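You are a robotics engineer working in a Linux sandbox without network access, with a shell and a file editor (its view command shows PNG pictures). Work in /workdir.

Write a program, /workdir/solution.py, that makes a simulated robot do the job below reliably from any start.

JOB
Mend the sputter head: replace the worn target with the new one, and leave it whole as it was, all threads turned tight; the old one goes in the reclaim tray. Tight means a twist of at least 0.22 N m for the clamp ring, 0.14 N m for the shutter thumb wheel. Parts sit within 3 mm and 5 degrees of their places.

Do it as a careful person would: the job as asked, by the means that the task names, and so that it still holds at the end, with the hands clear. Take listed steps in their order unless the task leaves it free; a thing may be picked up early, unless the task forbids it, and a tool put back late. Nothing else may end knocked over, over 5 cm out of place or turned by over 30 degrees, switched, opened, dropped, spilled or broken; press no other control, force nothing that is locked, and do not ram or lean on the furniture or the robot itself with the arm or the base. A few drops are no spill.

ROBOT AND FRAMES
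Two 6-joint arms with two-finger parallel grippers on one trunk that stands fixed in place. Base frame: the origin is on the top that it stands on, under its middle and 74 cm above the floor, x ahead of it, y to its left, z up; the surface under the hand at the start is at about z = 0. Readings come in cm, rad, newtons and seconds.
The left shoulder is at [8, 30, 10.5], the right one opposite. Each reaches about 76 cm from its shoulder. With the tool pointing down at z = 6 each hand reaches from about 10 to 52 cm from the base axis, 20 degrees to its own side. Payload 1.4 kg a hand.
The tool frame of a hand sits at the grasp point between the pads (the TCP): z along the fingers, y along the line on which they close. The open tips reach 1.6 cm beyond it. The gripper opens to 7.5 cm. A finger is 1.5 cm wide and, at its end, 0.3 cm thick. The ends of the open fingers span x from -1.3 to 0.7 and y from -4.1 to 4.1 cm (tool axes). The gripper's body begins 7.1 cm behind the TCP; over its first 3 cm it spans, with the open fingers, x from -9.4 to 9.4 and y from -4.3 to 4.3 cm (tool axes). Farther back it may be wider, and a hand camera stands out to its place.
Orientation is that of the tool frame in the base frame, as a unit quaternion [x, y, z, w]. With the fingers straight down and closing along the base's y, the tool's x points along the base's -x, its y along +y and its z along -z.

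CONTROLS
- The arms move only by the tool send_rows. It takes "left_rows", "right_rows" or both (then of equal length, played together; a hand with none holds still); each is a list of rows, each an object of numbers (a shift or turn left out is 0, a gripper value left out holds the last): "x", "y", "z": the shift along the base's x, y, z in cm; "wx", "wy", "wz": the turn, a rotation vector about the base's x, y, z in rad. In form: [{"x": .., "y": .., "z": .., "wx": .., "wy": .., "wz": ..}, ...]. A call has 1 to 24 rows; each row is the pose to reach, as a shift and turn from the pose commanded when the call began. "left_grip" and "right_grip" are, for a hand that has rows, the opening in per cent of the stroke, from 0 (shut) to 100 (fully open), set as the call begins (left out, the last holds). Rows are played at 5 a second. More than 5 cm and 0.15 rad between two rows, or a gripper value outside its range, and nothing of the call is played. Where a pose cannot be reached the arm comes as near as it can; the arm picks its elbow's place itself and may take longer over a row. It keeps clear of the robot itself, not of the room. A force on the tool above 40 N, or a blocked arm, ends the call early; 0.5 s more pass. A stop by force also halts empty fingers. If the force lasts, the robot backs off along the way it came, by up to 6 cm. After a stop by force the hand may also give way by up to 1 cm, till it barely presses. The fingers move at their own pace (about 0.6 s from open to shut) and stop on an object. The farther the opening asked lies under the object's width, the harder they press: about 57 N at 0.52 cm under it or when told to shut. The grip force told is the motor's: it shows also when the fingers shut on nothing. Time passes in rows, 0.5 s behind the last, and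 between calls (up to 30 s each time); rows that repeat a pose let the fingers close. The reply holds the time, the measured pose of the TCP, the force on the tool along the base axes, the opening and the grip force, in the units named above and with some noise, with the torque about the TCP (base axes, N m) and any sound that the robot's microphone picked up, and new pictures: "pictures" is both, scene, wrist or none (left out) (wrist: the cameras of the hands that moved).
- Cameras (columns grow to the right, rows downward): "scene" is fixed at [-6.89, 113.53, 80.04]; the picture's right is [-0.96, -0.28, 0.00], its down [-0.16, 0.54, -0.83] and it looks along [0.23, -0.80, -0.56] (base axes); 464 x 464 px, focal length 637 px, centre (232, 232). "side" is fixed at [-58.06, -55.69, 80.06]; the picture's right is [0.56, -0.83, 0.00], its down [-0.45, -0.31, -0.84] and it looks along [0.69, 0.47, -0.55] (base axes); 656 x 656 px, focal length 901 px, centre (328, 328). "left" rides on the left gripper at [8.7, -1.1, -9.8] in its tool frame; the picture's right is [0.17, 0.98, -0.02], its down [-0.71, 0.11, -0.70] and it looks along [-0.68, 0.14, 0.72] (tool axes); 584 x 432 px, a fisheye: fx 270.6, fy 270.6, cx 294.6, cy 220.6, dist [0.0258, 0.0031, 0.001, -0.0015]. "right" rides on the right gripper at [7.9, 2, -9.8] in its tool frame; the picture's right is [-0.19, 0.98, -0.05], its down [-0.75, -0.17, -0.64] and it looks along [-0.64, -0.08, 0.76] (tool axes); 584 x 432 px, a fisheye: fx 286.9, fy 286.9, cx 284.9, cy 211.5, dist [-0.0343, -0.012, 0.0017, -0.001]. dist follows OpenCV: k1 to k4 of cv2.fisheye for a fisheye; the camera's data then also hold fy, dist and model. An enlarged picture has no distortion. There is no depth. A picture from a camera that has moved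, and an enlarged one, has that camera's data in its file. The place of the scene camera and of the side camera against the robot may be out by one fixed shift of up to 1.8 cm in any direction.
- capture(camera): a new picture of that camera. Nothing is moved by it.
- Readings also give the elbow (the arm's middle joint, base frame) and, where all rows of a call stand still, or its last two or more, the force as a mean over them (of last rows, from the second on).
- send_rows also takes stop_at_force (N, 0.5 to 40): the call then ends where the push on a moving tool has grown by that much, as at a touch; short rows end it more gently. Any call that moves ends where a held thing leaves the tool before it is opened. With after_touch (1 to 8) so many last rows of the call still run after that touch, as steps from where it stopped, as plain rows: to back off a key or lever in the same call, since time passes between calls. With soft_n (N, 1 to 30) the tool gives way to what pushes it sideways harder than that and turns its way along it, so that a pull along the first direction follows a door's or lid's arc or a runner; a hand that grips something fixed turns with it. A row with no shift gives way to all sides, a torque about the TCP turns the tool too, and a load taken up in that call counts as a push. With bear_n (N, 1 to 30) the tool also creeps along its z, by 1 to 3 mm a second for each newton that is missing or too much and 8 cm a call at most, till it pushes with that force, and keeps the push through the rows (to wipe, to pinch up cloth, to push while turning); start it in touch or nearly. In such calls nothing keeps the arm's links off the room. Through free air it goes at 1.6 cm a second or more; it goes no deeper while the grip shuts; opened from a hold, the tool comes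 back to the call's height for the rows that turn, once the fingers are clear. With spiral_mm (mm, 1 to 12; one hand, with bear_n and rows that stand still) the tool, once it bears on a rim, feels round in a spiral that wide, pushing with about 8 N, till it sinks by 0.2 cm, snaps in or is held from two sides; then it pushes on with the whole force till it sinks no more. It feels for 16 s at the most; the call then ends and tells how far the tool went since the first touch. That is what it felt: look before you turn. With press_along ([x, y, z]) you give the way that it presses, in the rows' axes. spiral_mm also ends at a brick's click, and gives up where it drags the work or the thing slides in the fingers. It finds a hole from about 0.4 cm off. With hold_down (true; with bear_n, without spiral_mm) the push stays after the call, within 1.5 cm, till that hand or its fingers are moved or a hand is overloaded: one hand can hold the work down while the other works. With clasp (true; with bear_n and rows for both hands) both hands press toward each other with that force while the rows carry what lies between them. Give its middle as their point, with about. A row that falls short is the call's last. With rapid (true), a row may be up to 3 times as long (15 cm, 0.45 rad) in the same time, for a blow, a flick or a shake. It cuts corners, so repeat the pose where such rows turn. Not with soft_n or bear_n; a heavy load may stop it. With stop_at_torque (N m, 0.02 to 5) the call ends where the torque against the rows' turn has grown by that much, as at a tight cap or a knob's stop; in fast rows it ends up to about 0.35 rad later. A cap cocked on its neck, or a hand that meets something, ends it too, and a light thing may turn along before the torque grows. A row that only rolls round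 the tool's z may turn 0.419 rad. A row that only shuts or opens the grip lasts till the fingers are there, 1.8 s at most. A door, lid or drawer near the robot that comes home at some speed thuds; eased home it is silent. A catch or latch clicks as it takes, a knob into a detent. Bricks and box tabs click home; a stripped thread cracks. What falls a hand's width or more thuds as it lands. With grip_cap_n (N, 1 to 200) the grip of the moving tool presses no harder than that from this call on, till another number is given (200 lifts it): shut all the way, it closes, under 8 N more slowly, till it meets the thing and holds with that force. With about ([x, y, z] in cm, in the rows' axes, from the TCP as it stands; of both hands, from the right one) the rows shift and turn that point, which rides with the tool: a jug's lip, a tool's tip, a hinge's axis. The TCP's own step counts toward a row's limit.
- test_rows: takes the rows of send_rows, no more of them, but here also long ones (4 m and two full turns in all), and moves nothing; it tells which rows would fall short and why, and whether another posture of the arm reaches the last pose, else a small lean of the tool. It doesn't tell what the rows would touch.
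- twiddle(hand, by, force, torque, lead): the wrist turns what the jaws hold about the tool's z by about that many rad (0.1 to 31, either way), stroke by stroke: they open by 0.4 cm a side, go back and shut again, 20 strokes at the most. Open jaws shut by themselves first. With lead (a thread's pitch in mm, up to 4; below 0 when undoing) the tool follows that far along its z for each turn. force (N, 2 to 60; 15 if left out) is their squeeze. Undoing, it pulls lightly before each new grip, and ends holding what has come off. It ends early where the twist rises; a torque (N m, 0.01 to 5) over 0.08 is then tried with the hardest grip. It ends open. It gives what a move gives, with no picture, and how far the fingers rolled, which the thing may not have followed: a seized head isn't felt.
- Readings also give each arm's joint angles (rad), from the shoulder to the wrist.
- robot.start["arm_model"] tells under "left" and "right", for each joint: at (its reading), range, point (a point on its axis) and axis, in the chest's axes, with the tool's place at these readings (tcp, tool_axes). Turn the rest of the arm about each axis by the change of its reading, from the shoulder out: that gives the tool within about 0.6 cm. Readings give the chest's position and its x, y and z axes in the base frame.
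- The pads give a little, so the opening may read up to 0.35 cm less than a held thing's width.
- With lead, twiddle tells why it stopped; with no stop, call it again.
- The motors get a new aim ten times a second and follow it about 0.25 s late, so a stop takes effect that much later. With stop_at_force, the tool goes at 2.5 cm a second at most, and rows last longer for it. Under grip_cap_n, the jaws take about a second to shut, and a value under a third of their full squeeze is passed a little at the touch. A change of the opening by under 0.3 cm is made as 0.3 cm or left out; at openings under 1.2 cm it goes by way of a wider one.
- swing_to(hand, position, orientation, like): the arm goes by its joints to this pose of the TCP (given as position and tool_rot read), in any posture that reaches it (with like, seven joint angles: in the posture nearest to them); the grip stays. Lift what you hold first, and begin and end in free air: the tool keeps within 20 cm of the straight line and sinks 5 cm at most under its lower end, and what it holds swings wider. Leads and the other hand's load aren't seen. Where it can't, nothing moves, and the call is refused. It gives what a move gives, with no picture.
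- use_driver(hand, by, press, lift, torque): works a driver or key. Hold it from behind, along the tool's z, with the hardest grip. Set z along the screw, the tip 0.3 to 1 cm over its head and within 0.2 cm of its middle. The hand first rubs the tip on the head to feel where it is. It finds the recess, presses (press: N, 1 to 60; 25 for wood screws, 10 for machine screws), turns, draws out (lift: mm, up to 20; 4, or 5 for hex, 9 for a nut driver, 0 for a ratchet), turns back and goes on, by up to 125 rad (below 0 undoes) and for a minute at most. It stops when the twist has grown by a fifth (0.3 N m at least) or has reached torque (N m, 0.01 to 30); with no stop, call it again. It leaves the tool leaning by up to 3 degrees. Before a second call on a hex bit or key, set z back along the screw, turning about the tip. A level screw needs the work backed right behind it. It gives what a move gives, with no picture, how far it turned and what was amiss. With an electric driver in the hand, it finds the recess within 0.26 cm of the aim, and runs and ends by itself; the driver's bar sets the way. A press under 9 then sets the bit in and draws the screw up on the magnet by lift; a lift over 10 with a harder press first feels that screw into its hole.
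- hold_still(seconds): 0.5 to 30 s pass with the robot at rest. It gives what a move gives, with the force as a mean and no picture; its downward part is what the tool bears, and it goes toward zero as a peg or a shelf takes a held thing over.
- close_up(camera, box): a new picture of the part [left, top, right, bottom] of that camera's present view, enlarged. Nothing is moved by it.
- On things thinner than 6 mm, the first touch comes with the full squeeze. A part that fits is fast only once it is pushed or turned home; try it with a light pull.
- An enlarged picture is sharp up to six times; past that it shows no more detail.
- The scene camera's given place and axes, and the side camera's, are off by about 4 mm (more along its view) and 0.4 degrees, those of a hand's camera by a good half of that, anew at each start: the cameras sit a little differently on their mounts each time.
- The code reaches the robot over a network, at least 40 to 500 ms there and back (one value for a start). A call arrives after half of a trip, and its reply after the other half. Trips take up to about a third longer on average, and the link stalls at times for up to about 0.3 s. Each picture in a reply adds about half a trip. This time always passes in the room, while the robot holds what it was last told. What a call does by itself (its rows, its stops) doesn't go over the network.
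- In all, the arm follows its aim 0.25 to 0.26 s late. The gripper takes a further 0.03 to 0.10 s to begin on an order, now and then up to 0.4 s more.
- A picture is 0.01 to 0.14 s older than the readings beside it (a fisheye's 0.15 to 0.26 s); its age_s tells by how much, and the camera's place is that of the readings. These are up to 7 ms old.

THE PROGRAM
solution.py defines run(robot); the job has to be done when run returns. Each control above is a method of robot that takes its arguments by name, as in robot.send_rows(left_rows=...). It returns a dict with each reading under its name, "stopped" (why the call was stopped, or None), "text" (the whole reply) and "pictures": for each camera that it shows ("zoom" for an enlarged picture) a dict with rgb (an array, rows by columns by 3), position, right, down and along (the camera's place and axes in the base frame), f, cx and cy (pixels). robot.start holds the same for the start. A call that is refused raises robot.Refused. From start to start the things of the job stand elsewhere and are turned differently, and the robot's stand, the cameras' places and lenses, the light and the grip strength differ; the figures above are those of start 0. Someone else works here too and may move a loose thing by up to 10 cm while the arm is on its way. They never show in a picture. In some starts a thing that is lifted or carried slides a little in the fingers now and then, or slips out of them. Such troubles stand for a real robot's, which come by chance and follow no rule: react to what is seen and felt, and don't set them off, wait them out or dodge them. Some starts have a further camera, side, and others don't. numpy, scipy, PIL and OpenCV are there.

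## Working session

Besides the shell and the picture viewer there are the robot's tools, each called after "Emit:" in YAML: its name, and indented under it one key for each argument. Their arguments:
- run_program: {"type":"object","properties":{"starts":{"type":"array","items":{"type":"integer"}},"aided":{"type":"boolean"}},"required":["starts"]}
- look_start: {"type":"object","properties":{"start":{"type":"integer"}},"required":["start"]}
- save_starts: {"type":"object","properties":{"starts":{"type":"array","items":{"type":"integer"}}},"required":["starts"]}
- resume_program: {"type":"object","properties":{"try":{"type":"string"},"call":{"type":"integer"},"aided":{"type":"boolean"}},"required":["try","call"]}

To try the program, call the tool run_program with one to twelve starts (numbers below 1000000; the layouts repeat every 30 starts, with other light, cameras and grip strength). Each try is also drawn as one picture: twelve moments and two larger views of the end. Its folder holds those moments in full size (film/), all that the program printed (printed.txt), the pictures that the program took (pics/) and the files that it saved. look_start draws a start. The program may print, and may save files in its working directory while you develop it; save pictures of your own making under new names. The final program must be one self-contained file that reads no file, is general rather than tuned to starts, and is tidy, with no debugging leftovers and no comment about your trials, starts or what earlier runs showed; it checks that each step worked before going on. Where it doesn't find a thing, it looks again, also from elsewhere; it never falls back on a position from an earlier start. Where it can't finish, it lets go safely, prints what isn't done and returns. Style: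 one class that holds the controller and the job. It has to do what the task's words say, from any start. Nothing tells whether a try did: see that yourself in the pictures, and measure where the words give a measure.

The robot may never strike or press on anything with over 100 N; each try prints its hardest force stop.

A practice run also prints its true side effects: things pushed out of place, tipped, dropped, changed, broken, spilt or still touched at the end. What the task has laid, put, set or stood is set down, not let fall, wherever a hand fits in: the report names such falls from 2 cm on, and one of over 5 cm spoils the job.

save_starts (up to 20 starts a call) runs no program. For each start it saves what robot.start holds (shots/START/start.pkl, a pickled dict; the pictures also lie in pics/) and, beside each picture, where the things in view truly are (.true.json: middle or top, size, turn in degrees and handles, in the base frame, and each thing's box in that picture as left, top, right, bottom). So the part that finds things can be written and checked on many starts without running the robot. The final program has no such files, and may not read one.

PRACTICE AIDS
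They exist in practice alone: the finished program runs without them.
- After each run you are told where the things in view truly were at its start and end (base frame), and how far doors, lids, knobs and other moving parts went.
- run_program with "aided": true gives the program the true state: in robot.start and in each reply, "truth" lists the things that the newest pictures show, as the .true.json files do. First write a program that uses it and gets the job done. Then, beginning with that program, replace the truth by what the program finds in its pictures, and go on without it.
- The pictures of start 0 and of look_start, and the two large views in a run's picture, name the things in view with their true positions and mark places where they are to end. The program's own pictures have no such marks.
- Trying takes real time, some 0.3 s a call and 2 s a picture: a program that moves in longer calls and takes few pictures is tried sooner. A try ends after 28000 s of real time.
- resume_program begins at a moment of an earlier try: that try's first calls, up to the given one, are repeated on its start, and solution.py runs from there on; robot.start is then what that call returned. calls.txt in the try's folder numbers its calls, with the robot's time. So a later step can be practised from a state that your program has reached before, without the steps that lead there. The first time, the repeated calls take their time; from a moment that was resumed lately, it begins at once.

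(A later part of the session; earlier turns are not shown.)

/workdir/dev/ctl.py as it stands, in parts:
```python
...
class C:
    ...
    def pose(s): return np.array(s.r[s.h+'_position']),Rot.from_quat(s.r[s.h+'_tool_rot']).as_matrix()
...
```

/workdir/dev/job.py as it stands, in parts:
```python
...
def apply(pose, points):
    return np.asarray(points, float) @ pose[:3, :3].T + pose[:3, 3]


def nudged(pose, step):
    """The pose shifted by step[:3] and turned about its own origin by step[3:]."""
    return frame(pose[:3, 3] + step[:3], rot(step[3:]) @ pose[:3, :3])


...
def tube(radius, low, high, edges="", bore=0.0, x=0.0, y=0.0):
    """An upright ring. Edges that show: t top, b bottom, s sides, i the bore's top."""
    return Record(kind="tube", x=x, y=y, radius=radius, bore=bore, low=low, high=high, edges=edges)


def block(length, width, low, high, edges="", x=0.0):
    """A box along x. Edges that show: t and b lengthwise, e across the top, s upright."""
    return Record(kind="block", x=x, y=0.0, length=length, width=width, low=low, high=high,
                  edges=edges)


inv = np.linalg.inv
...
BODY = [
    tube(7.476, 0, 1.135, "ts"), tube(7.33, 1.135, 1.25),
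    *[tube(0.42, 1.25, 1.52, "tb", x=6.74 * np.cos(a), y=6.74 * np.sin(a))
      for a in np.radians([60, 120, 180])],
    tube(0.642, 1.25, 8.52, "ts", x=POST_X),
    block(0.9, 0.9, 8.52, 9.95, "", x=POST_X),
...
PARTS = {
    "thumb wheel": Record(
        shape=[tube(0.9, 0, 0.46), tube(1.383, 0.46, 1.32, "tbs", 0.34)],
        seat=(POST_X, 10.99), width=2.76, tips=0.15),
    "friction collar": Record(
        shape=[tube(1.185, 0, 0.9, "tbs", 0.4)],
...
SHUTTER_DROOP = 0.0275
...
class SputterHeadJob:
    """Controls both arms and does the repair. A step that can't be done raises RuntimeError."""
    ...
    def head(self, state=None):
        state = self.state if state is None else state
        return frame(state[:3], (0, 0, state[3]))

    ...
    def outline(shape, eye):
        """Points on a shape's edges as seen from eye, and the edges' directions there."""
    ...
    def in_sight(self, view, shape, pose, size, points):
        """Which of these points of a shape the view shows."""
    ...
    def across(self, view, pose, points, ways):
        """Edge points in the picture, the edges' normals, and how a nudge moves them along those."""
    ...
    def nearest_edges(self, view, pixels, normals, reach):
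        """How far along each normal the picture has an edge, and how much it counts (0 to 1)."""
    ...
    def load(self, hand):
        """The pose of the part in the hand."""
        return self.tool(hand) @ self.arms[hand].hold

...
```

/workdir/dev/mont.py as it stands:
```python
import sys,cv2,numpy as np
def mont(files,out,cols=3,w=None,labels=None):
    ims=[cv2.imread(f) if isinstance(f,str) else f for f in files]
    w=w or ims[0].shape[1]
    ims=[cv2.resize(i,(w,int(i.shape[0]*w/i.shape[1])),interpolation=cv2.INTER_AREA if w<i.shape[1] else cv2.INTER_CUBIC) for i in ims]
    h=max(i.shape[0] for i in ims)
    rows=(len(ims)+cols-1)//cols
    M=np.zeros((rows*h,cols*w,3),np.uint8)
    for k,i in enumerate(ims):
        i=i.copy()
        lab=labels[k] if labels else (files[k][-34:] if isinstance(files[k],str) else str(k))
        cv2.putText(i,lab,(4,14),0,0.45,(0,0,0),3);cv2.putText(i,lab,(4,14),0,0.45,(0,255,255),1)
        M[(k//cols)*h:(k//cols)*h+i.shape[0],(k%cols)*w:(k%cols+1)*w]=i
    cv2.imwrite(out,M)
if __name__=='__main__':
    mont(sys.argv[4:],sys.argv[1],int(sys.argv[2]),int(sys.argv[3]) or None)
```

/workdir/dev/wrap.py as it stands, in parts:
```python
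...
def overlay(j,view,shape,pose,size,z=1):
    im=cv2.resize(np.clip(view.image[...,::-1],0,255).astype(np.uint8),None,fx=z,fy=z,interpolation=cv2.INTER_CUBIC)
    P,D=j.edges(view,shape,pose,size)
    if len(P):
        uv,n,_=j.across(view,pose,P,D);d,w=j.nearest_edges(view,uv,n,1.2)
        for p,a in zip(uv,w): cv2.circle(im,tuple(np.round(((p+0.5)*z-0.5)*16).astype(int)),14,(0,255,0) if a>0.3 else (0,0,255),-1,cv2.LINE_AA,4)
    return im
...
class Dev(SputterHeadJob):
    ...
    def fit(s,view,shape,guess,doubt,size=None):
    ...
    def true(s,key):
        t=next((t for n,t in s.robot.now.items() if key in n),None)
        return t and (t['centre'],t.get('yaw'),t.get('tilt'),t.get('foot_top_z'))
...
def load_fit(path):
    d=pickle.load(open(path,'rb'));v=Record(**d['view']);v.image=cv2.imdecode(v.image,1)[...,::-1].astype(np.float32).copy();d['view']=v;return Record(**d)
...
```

View /workdir/v/a.jpg

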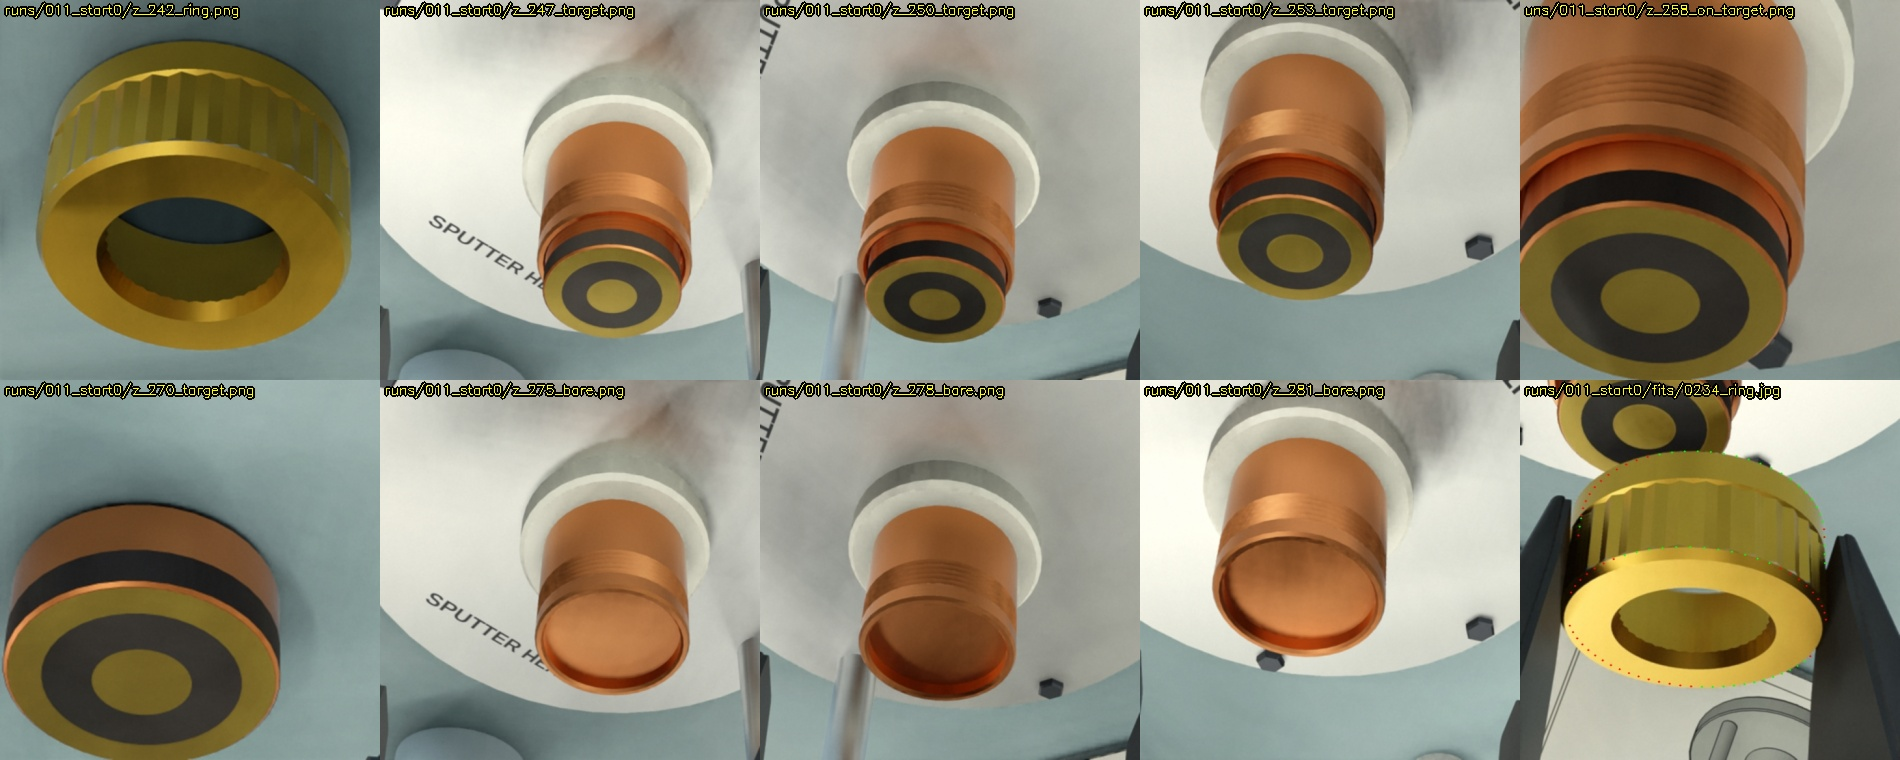

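```bash
cd /workdir && cat > dev/ba2.py <<'EOF'
import sys,glob; sys.path.insert(0,'/workdir/dev')
from wrap import *
j=SputterHeadJob.__new__(SputterHeadJob)
def bundle(obs,fn,par,free,reaches=(3,2,2,1.5,1.5,1,1,1),prior=(4,4,4,400,400,400)):
    """obs: list of [views,pose,size,key]; views share the pose"""
    for reach in reaches:
        A=np.eye(len(free))*100;b=np.zeros(len(free));keep=[];sc=[]
        for views,T,k,key in obs:
            Js=[];Ks=[];ds=[];ws=[]
            for v in views:
                sh=fn(par,key);eye=apply(inv(T),v.pose[:3,3])/k
                P,D=j.outline(sh,eye);ok=j.in_sight(v,sh,T,k,P)
                if ok.sum()<5: continue
                uv,n,J=j.across(v,T,P[ok]*k,D[ok]);rr=reach*max(1,v.f/900)
                d,w=j.nearest_edges(v,uv,n,rr);K=[]
                for f in free:
                    P2=j.outline(fn({**par,f:par[f]+1e-6},key),eye)[0]
                    K.append((((P2-P)[ok]*k*1e6)@T[:3,:3].T*J[:,:3]).sum(1) if P2.shape==P.shape else np.zeros(ok.sum()))
                Js.append(J);Ks.append(np.array(K).T);ds.append(d);ws.append(w/(1+(d/(0.6*rr))**2)/max(1,v.f/900)**2);sc.append(w.mean())
            J,K,d,ww=map(np.concatenate,(Js,Ks,ds,ws))
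            Hi=inv(J.T@(J*ww[:,None])+np.diag(prior));C=J.T@(K*ww[:,None]);g=J.T@(ww*d)
            A+=K.T@(K*ww[:,None])-C.T@Hi@C;b+=K.T@(ww*d)-C.T@Hi@g;keep.append((Hi,C,g))
        x=np.linalg.solve(A,b)
        for f,dx in zip(free,x):par[f]+=dx
        for o,(Hi,C,g) in zip(obs,keep): o[1]=nudged(o[1],Hi@(g-C@x))
    print('score',np.mean(sc).round(3),{f:round(float(par[f]),3) for f in free})
    return sc
def loadz(p):
    d=pickle.load(open(p,'rb'));d['view']=Record(**d['view']);return Record(**d)
def sheet(ims,cols,out,w=584):
    ims=[cv2.resize(i,(w,w)) for i in ims]
    while len(ims)%cols: ims.append(0*ims[0])
    cv2.imwrite(out,np.vstack([np.hstack(ims[i:i+cols]) for i in range(0,len(ims),cols)]))
def shifted(shape,x,z,droop=0):
    return [Record(**{**vars(s),'x':s.x+x,'low':s.low+z+droop*s.x,'high':s.high+z+droop*s.x}) for s in shape]
EOF
cat > dev/t7.py <<'EOF'
from ba2 import *
par=dict(ir=2.45,iz=1.85,cr=1.66,tr=1.8,tz=3.9,cz=5.1,rr=1.7,rt=6.25,rf=4.3,Rr=2.25,Rb=2.2,Rc=2.15,Rs=6.15,Ri=1.35,gz=5.98,gr=1.62,kw=0.8,kz=9.8,sr=.32,pr=.642,pz=8.52,px=6.125,st=12.49,str=.197,g1=1.12,g2=.56,sz=12.3)
def fn(p,m):
    p=Record(**p)
    s=BODY[:5]+[tube(p.pr,1.25,p.pz,'ts',x=p.px),block(p.kw,p.kw,p.pz,p.kz,'s',x=p.px),tube(p.sr,p.kz,p.sz,'s',x=p.px),tube(p.str,p.sz,p.st,'t',x=p.px),
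      tube(p.ir,1.25,p.iz,'ts'),tube(p.cr,p.iz+.06,p.tz,'bs'),tube(p.tr,p.tz,p.cz,'ts')]
    for n in m:
        if n=='clamp ring': s+=[tube(p.Rb,p.rf,p.rf+.45,'b'),tube(p.Rr,p.rf+.45,p.Rs,'s'),tube(p.Rc,p.Rs,p.rt,'ti',p.Ri)]
        elif n=='worn target': s+=[tube(p.gr,4.7,p.gz,'ts'),tube(p.g1,p.gz,p.gz+.02,'t'),tube(p.g2,p.gz,p.gz+.02,'t')]
        else: s+=shifted(PARTS[n].shape,*PARTS[n].seat,SHUTTER_DROOP if n=='shutter' else 0)
    return s
obs=[]
for r in ('009','010','011'):
    for f in sorted(glob.glob(f'/workdir/runs/{r}_start0/fits/*head.pkl')):
        n=int(f[-13:-9]);d=load_fit(f);views=[d.view];T=d.pose
        if n<130: continue
        for z in glob.glob(f'/workdir/runs/{r}_start0/z_{n+1}_*.pkl'):
            z=loadz(z);z.view.pose=d.view.pose;z.view.covers=d.view.covers;views.append(z.view)
        if n>200:
            ft=j.fit(d.view,fn(par,d.mounted),nudged(d.guess,np.array([.4,-1,0,0,0,-.36])),[.3,.3,.1,.01,.01,.04],d.size);T=ft.pose;print(n,ft.score)
        obs.append([views,T,d.size,d.mounted])
sc=bundle(obs,fn,par,list(par),(5,4,3,3,2,2,1.5,1.5,1,1))
pickle.dump((obs,par),open('/workdir/v/obs.pkl','wb'))
sheet([overlay(j,o[0][1],fn(par,o[3]),o[1],o[2]) for o in obs if len(o[0])>1][:14:1][1:13],4,'/workdir/v/a.jpg',500)
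EOF
cd dev && python3 t7.py
```

```text
202 0.4872288576397314
246 0.5043178930652691
249 0.5074383714960625
252 0.5477062261299652
255 0.4855820371714539
257 0.48302828461005465
274 0.5088920163150983
277 0.4960254379806036
280 0.5342600518833773
score 0.544 {'ir': 2.491, 'iz': 1.978, 'cr': 1.852, 'tr': 1.834, 'tz': 3.9, 'cz': 5.011, 'rr': 1.7, 'rt': 6.225, 'rf': 4.181, 'Rr': 2.314, 'Rb': 2.309, 'Rc': 2.21, 'Rs': 6.15, 'Ri': 1.421, 'gz': 5.923, 'gr': 1.634, 'kw': 0.742, 'kz': 9.8, 'sr': 0.283, 'pr': 0.638, 'pz': 8.391, 'px': 6.124, 'st': 12.39, 'str': 0.196, 'g1': 1.172, 'g2': 0.589, 'sz': 12.3}
```

View /workdir/v/a.jpg

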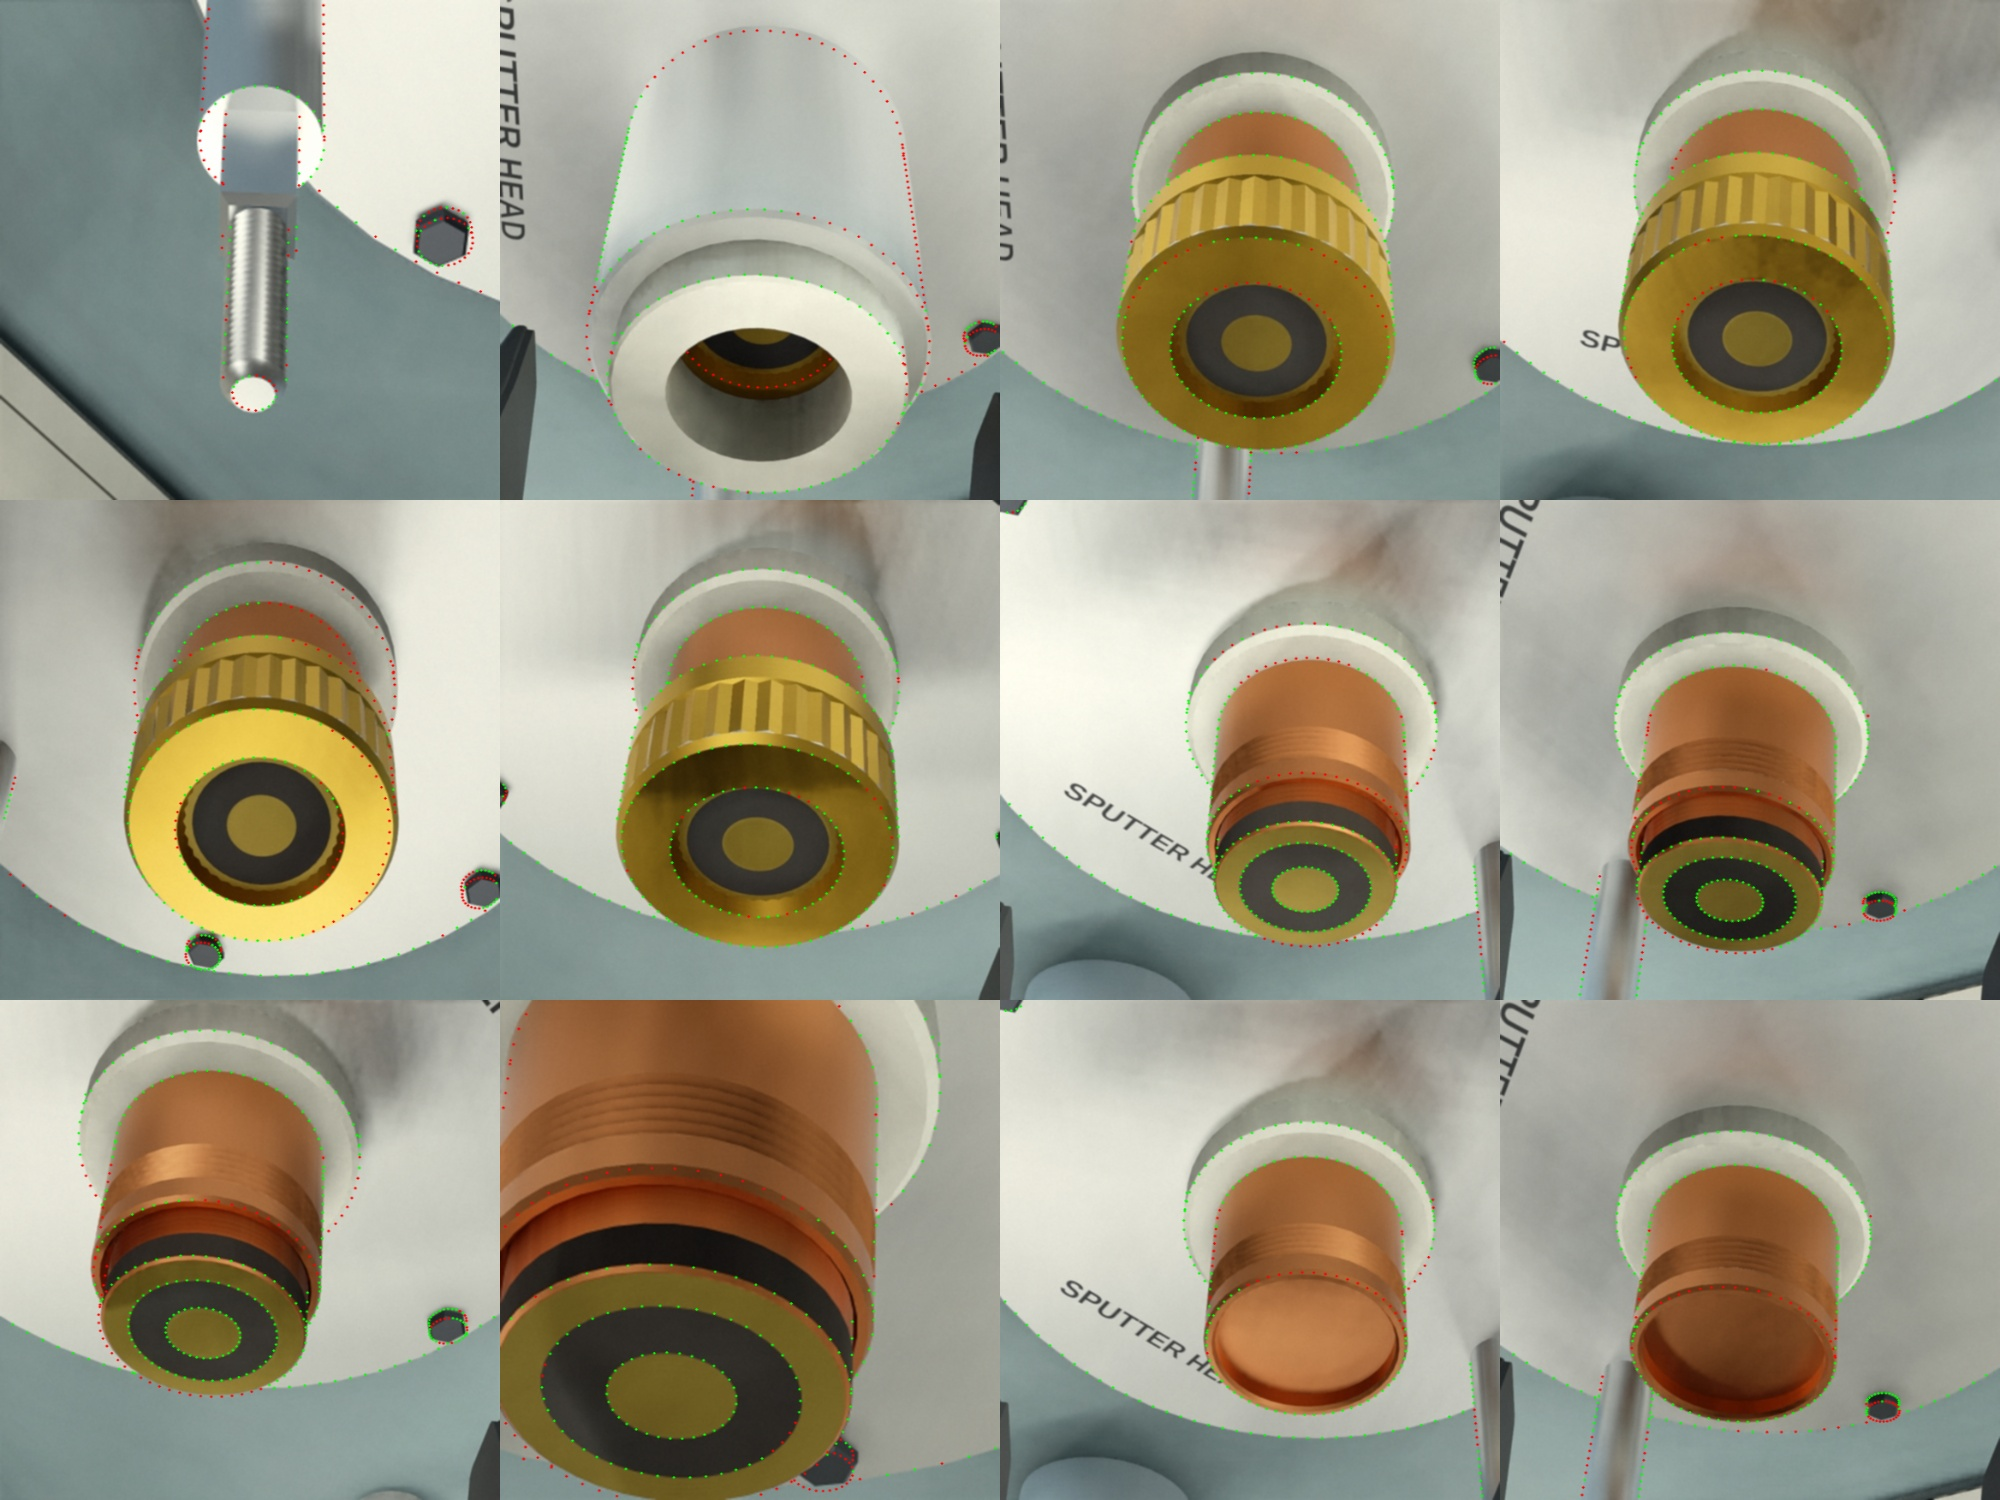

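```bash
cd /workdir/dev && sed -i "s/sc=bundle(obs,fn,par,list(par),/sc=bundle(obs,fn,par,[k for k in par if k not in ('st','pz','px')],/; s/tube(p.tr,p.tz,p.cz,'ts')\]/tube(p.tr,p.tz,p.cz,'tsi',p.rr),tube(1.8,p.tz,4.7)]/" t7.py && python3 t7.py | tail -1; cd ..; python3 - <<'EOF'
import json,glob,numpy as np,cv2
S=4.0;W=330;H=500
tiles=[]
for n in range(30):
    T={}
    for f in glob.glob(f'shots/{n}/pics/*.true.json')+glob.glob(f'shots/{n}/*.true.json'):
        d=json.load(open(f));d=d if isinstance(d,list) else d.get('things',d)
        for t in d:T[t['name']]=t
    im=np.full((W,H,3),255,np.uint8)
    def px(x,y):return (int(H/2-y*S),int(W-(x+5)*S))
    for y in (30,-30):
        cv2.circle(im,px(6,y),int(6*S),(90,90,90),-1)
        for r in (16,44):cv2.circle(im,px(6,y),int(r*S),(200,200,200),1)
    for k,t in T.items():
        if 'size' not in t or 'centre' not in t or k in('aperture ring','shutter','friction collar','cathode shield'):continue
        c=t['centre'];s=t['size'];a=np.radians(t.get('yaw',0));R=np.array([[np.cos(a),-np.sin(a)],[np.sin(a),np.cos(a)]])
        col={'reclaim tray':(0,0,255),'new target':(0,180,220),'leaflet':(0,150,0),'orange duster':(0,128,255),'head flange':(255,0,0)}.get(k,(0,0,0))
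        if k in('head flange','new target','shutter thumb wheel'):cv2.circle(im,px(*c[:2]),int(s[0]/2*S),col,1 if 'head' in k else -1)
        else:
            cv2.polylines(im,[np.array([px(*(c[:2]+R@(np.array(q)*s[:2])/2)) for q in((1,1),(1,-1),(-1,-1),(-1,1))])],True,col,1)
            if col==(0,0,0) and 'board' not in k:cv2.putText(im,f'{k[:10]} {s[2]:.0f}',px(*c[:2]),0,.35,(0,0,0))
    cv2.putText(im,str(n),(5,20),0,.7,(0,0,0),2);cv2.rectangle(im,(0,0),(H-1,W-1),(0,0,0));tiles.append(im)
cv2.imwrite('v/lay.png',np.vstack([np.hstack((tiles+[tiles[0]*0]*2)[i:i+4]) for i in range(0,32,4)]))
EOF
```

```text
score 0.528 {'ir': 2.492, 'iz': 2.004, 'cr': 1.854, 'tr': 1.823, 'tz': 3.9, 'cz': 5.051, 'rr': 1.714, 'rt': 6.271, 'rf': 4.227, 'Rr': 2.313, 'Rb': 2.311, 'Rc': 2.205, 'Rs': 6.15, 'Ri': 1.418, 'gz': 5.959, 'gr': 1.63, 'kw': 0.739, 'kz': 9.8, 'sr': 0.283, 'pr': 0.637, 'str': 0.196, 'g1': 1.169, 'g2': 0.588, 'sz': 12.3}
```

View /workdir/v/lay.png

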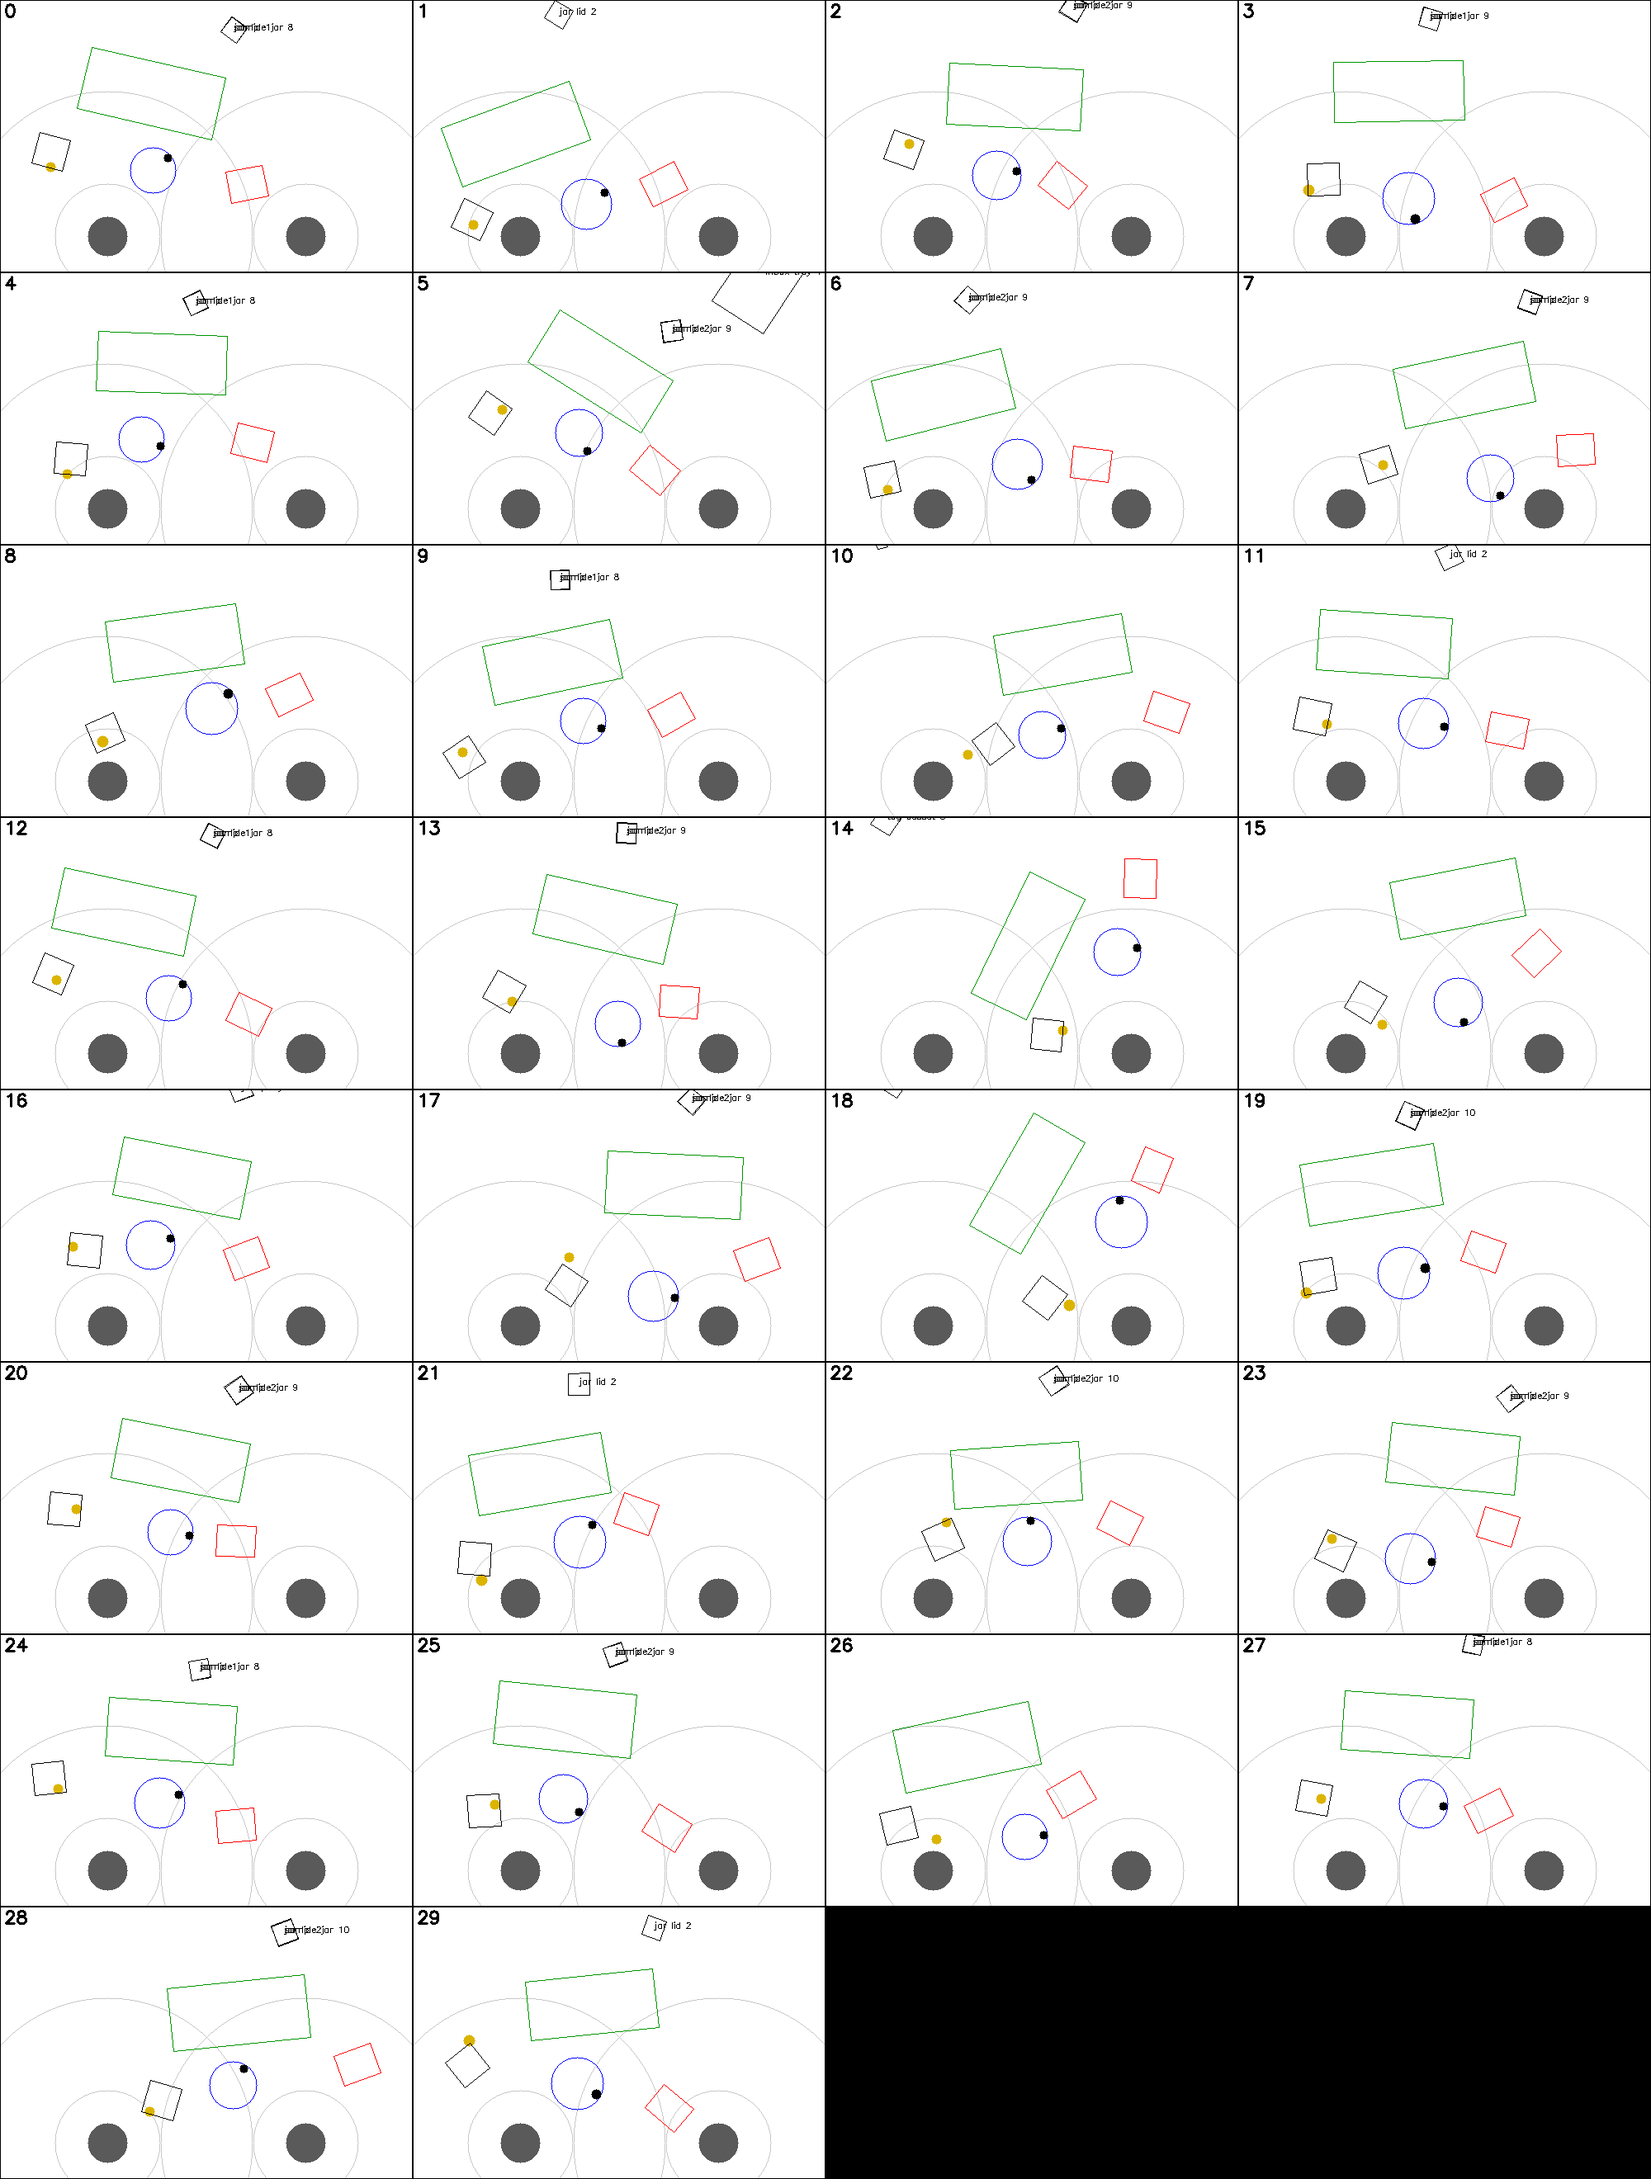

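```bash
cd /workdir && python3 dev/mont.py v/a.jpg 6 330 $(for i in $(seq 0 29); do echo shots/$i/pics/*scene.png; done)
```

```text
(no output)
```

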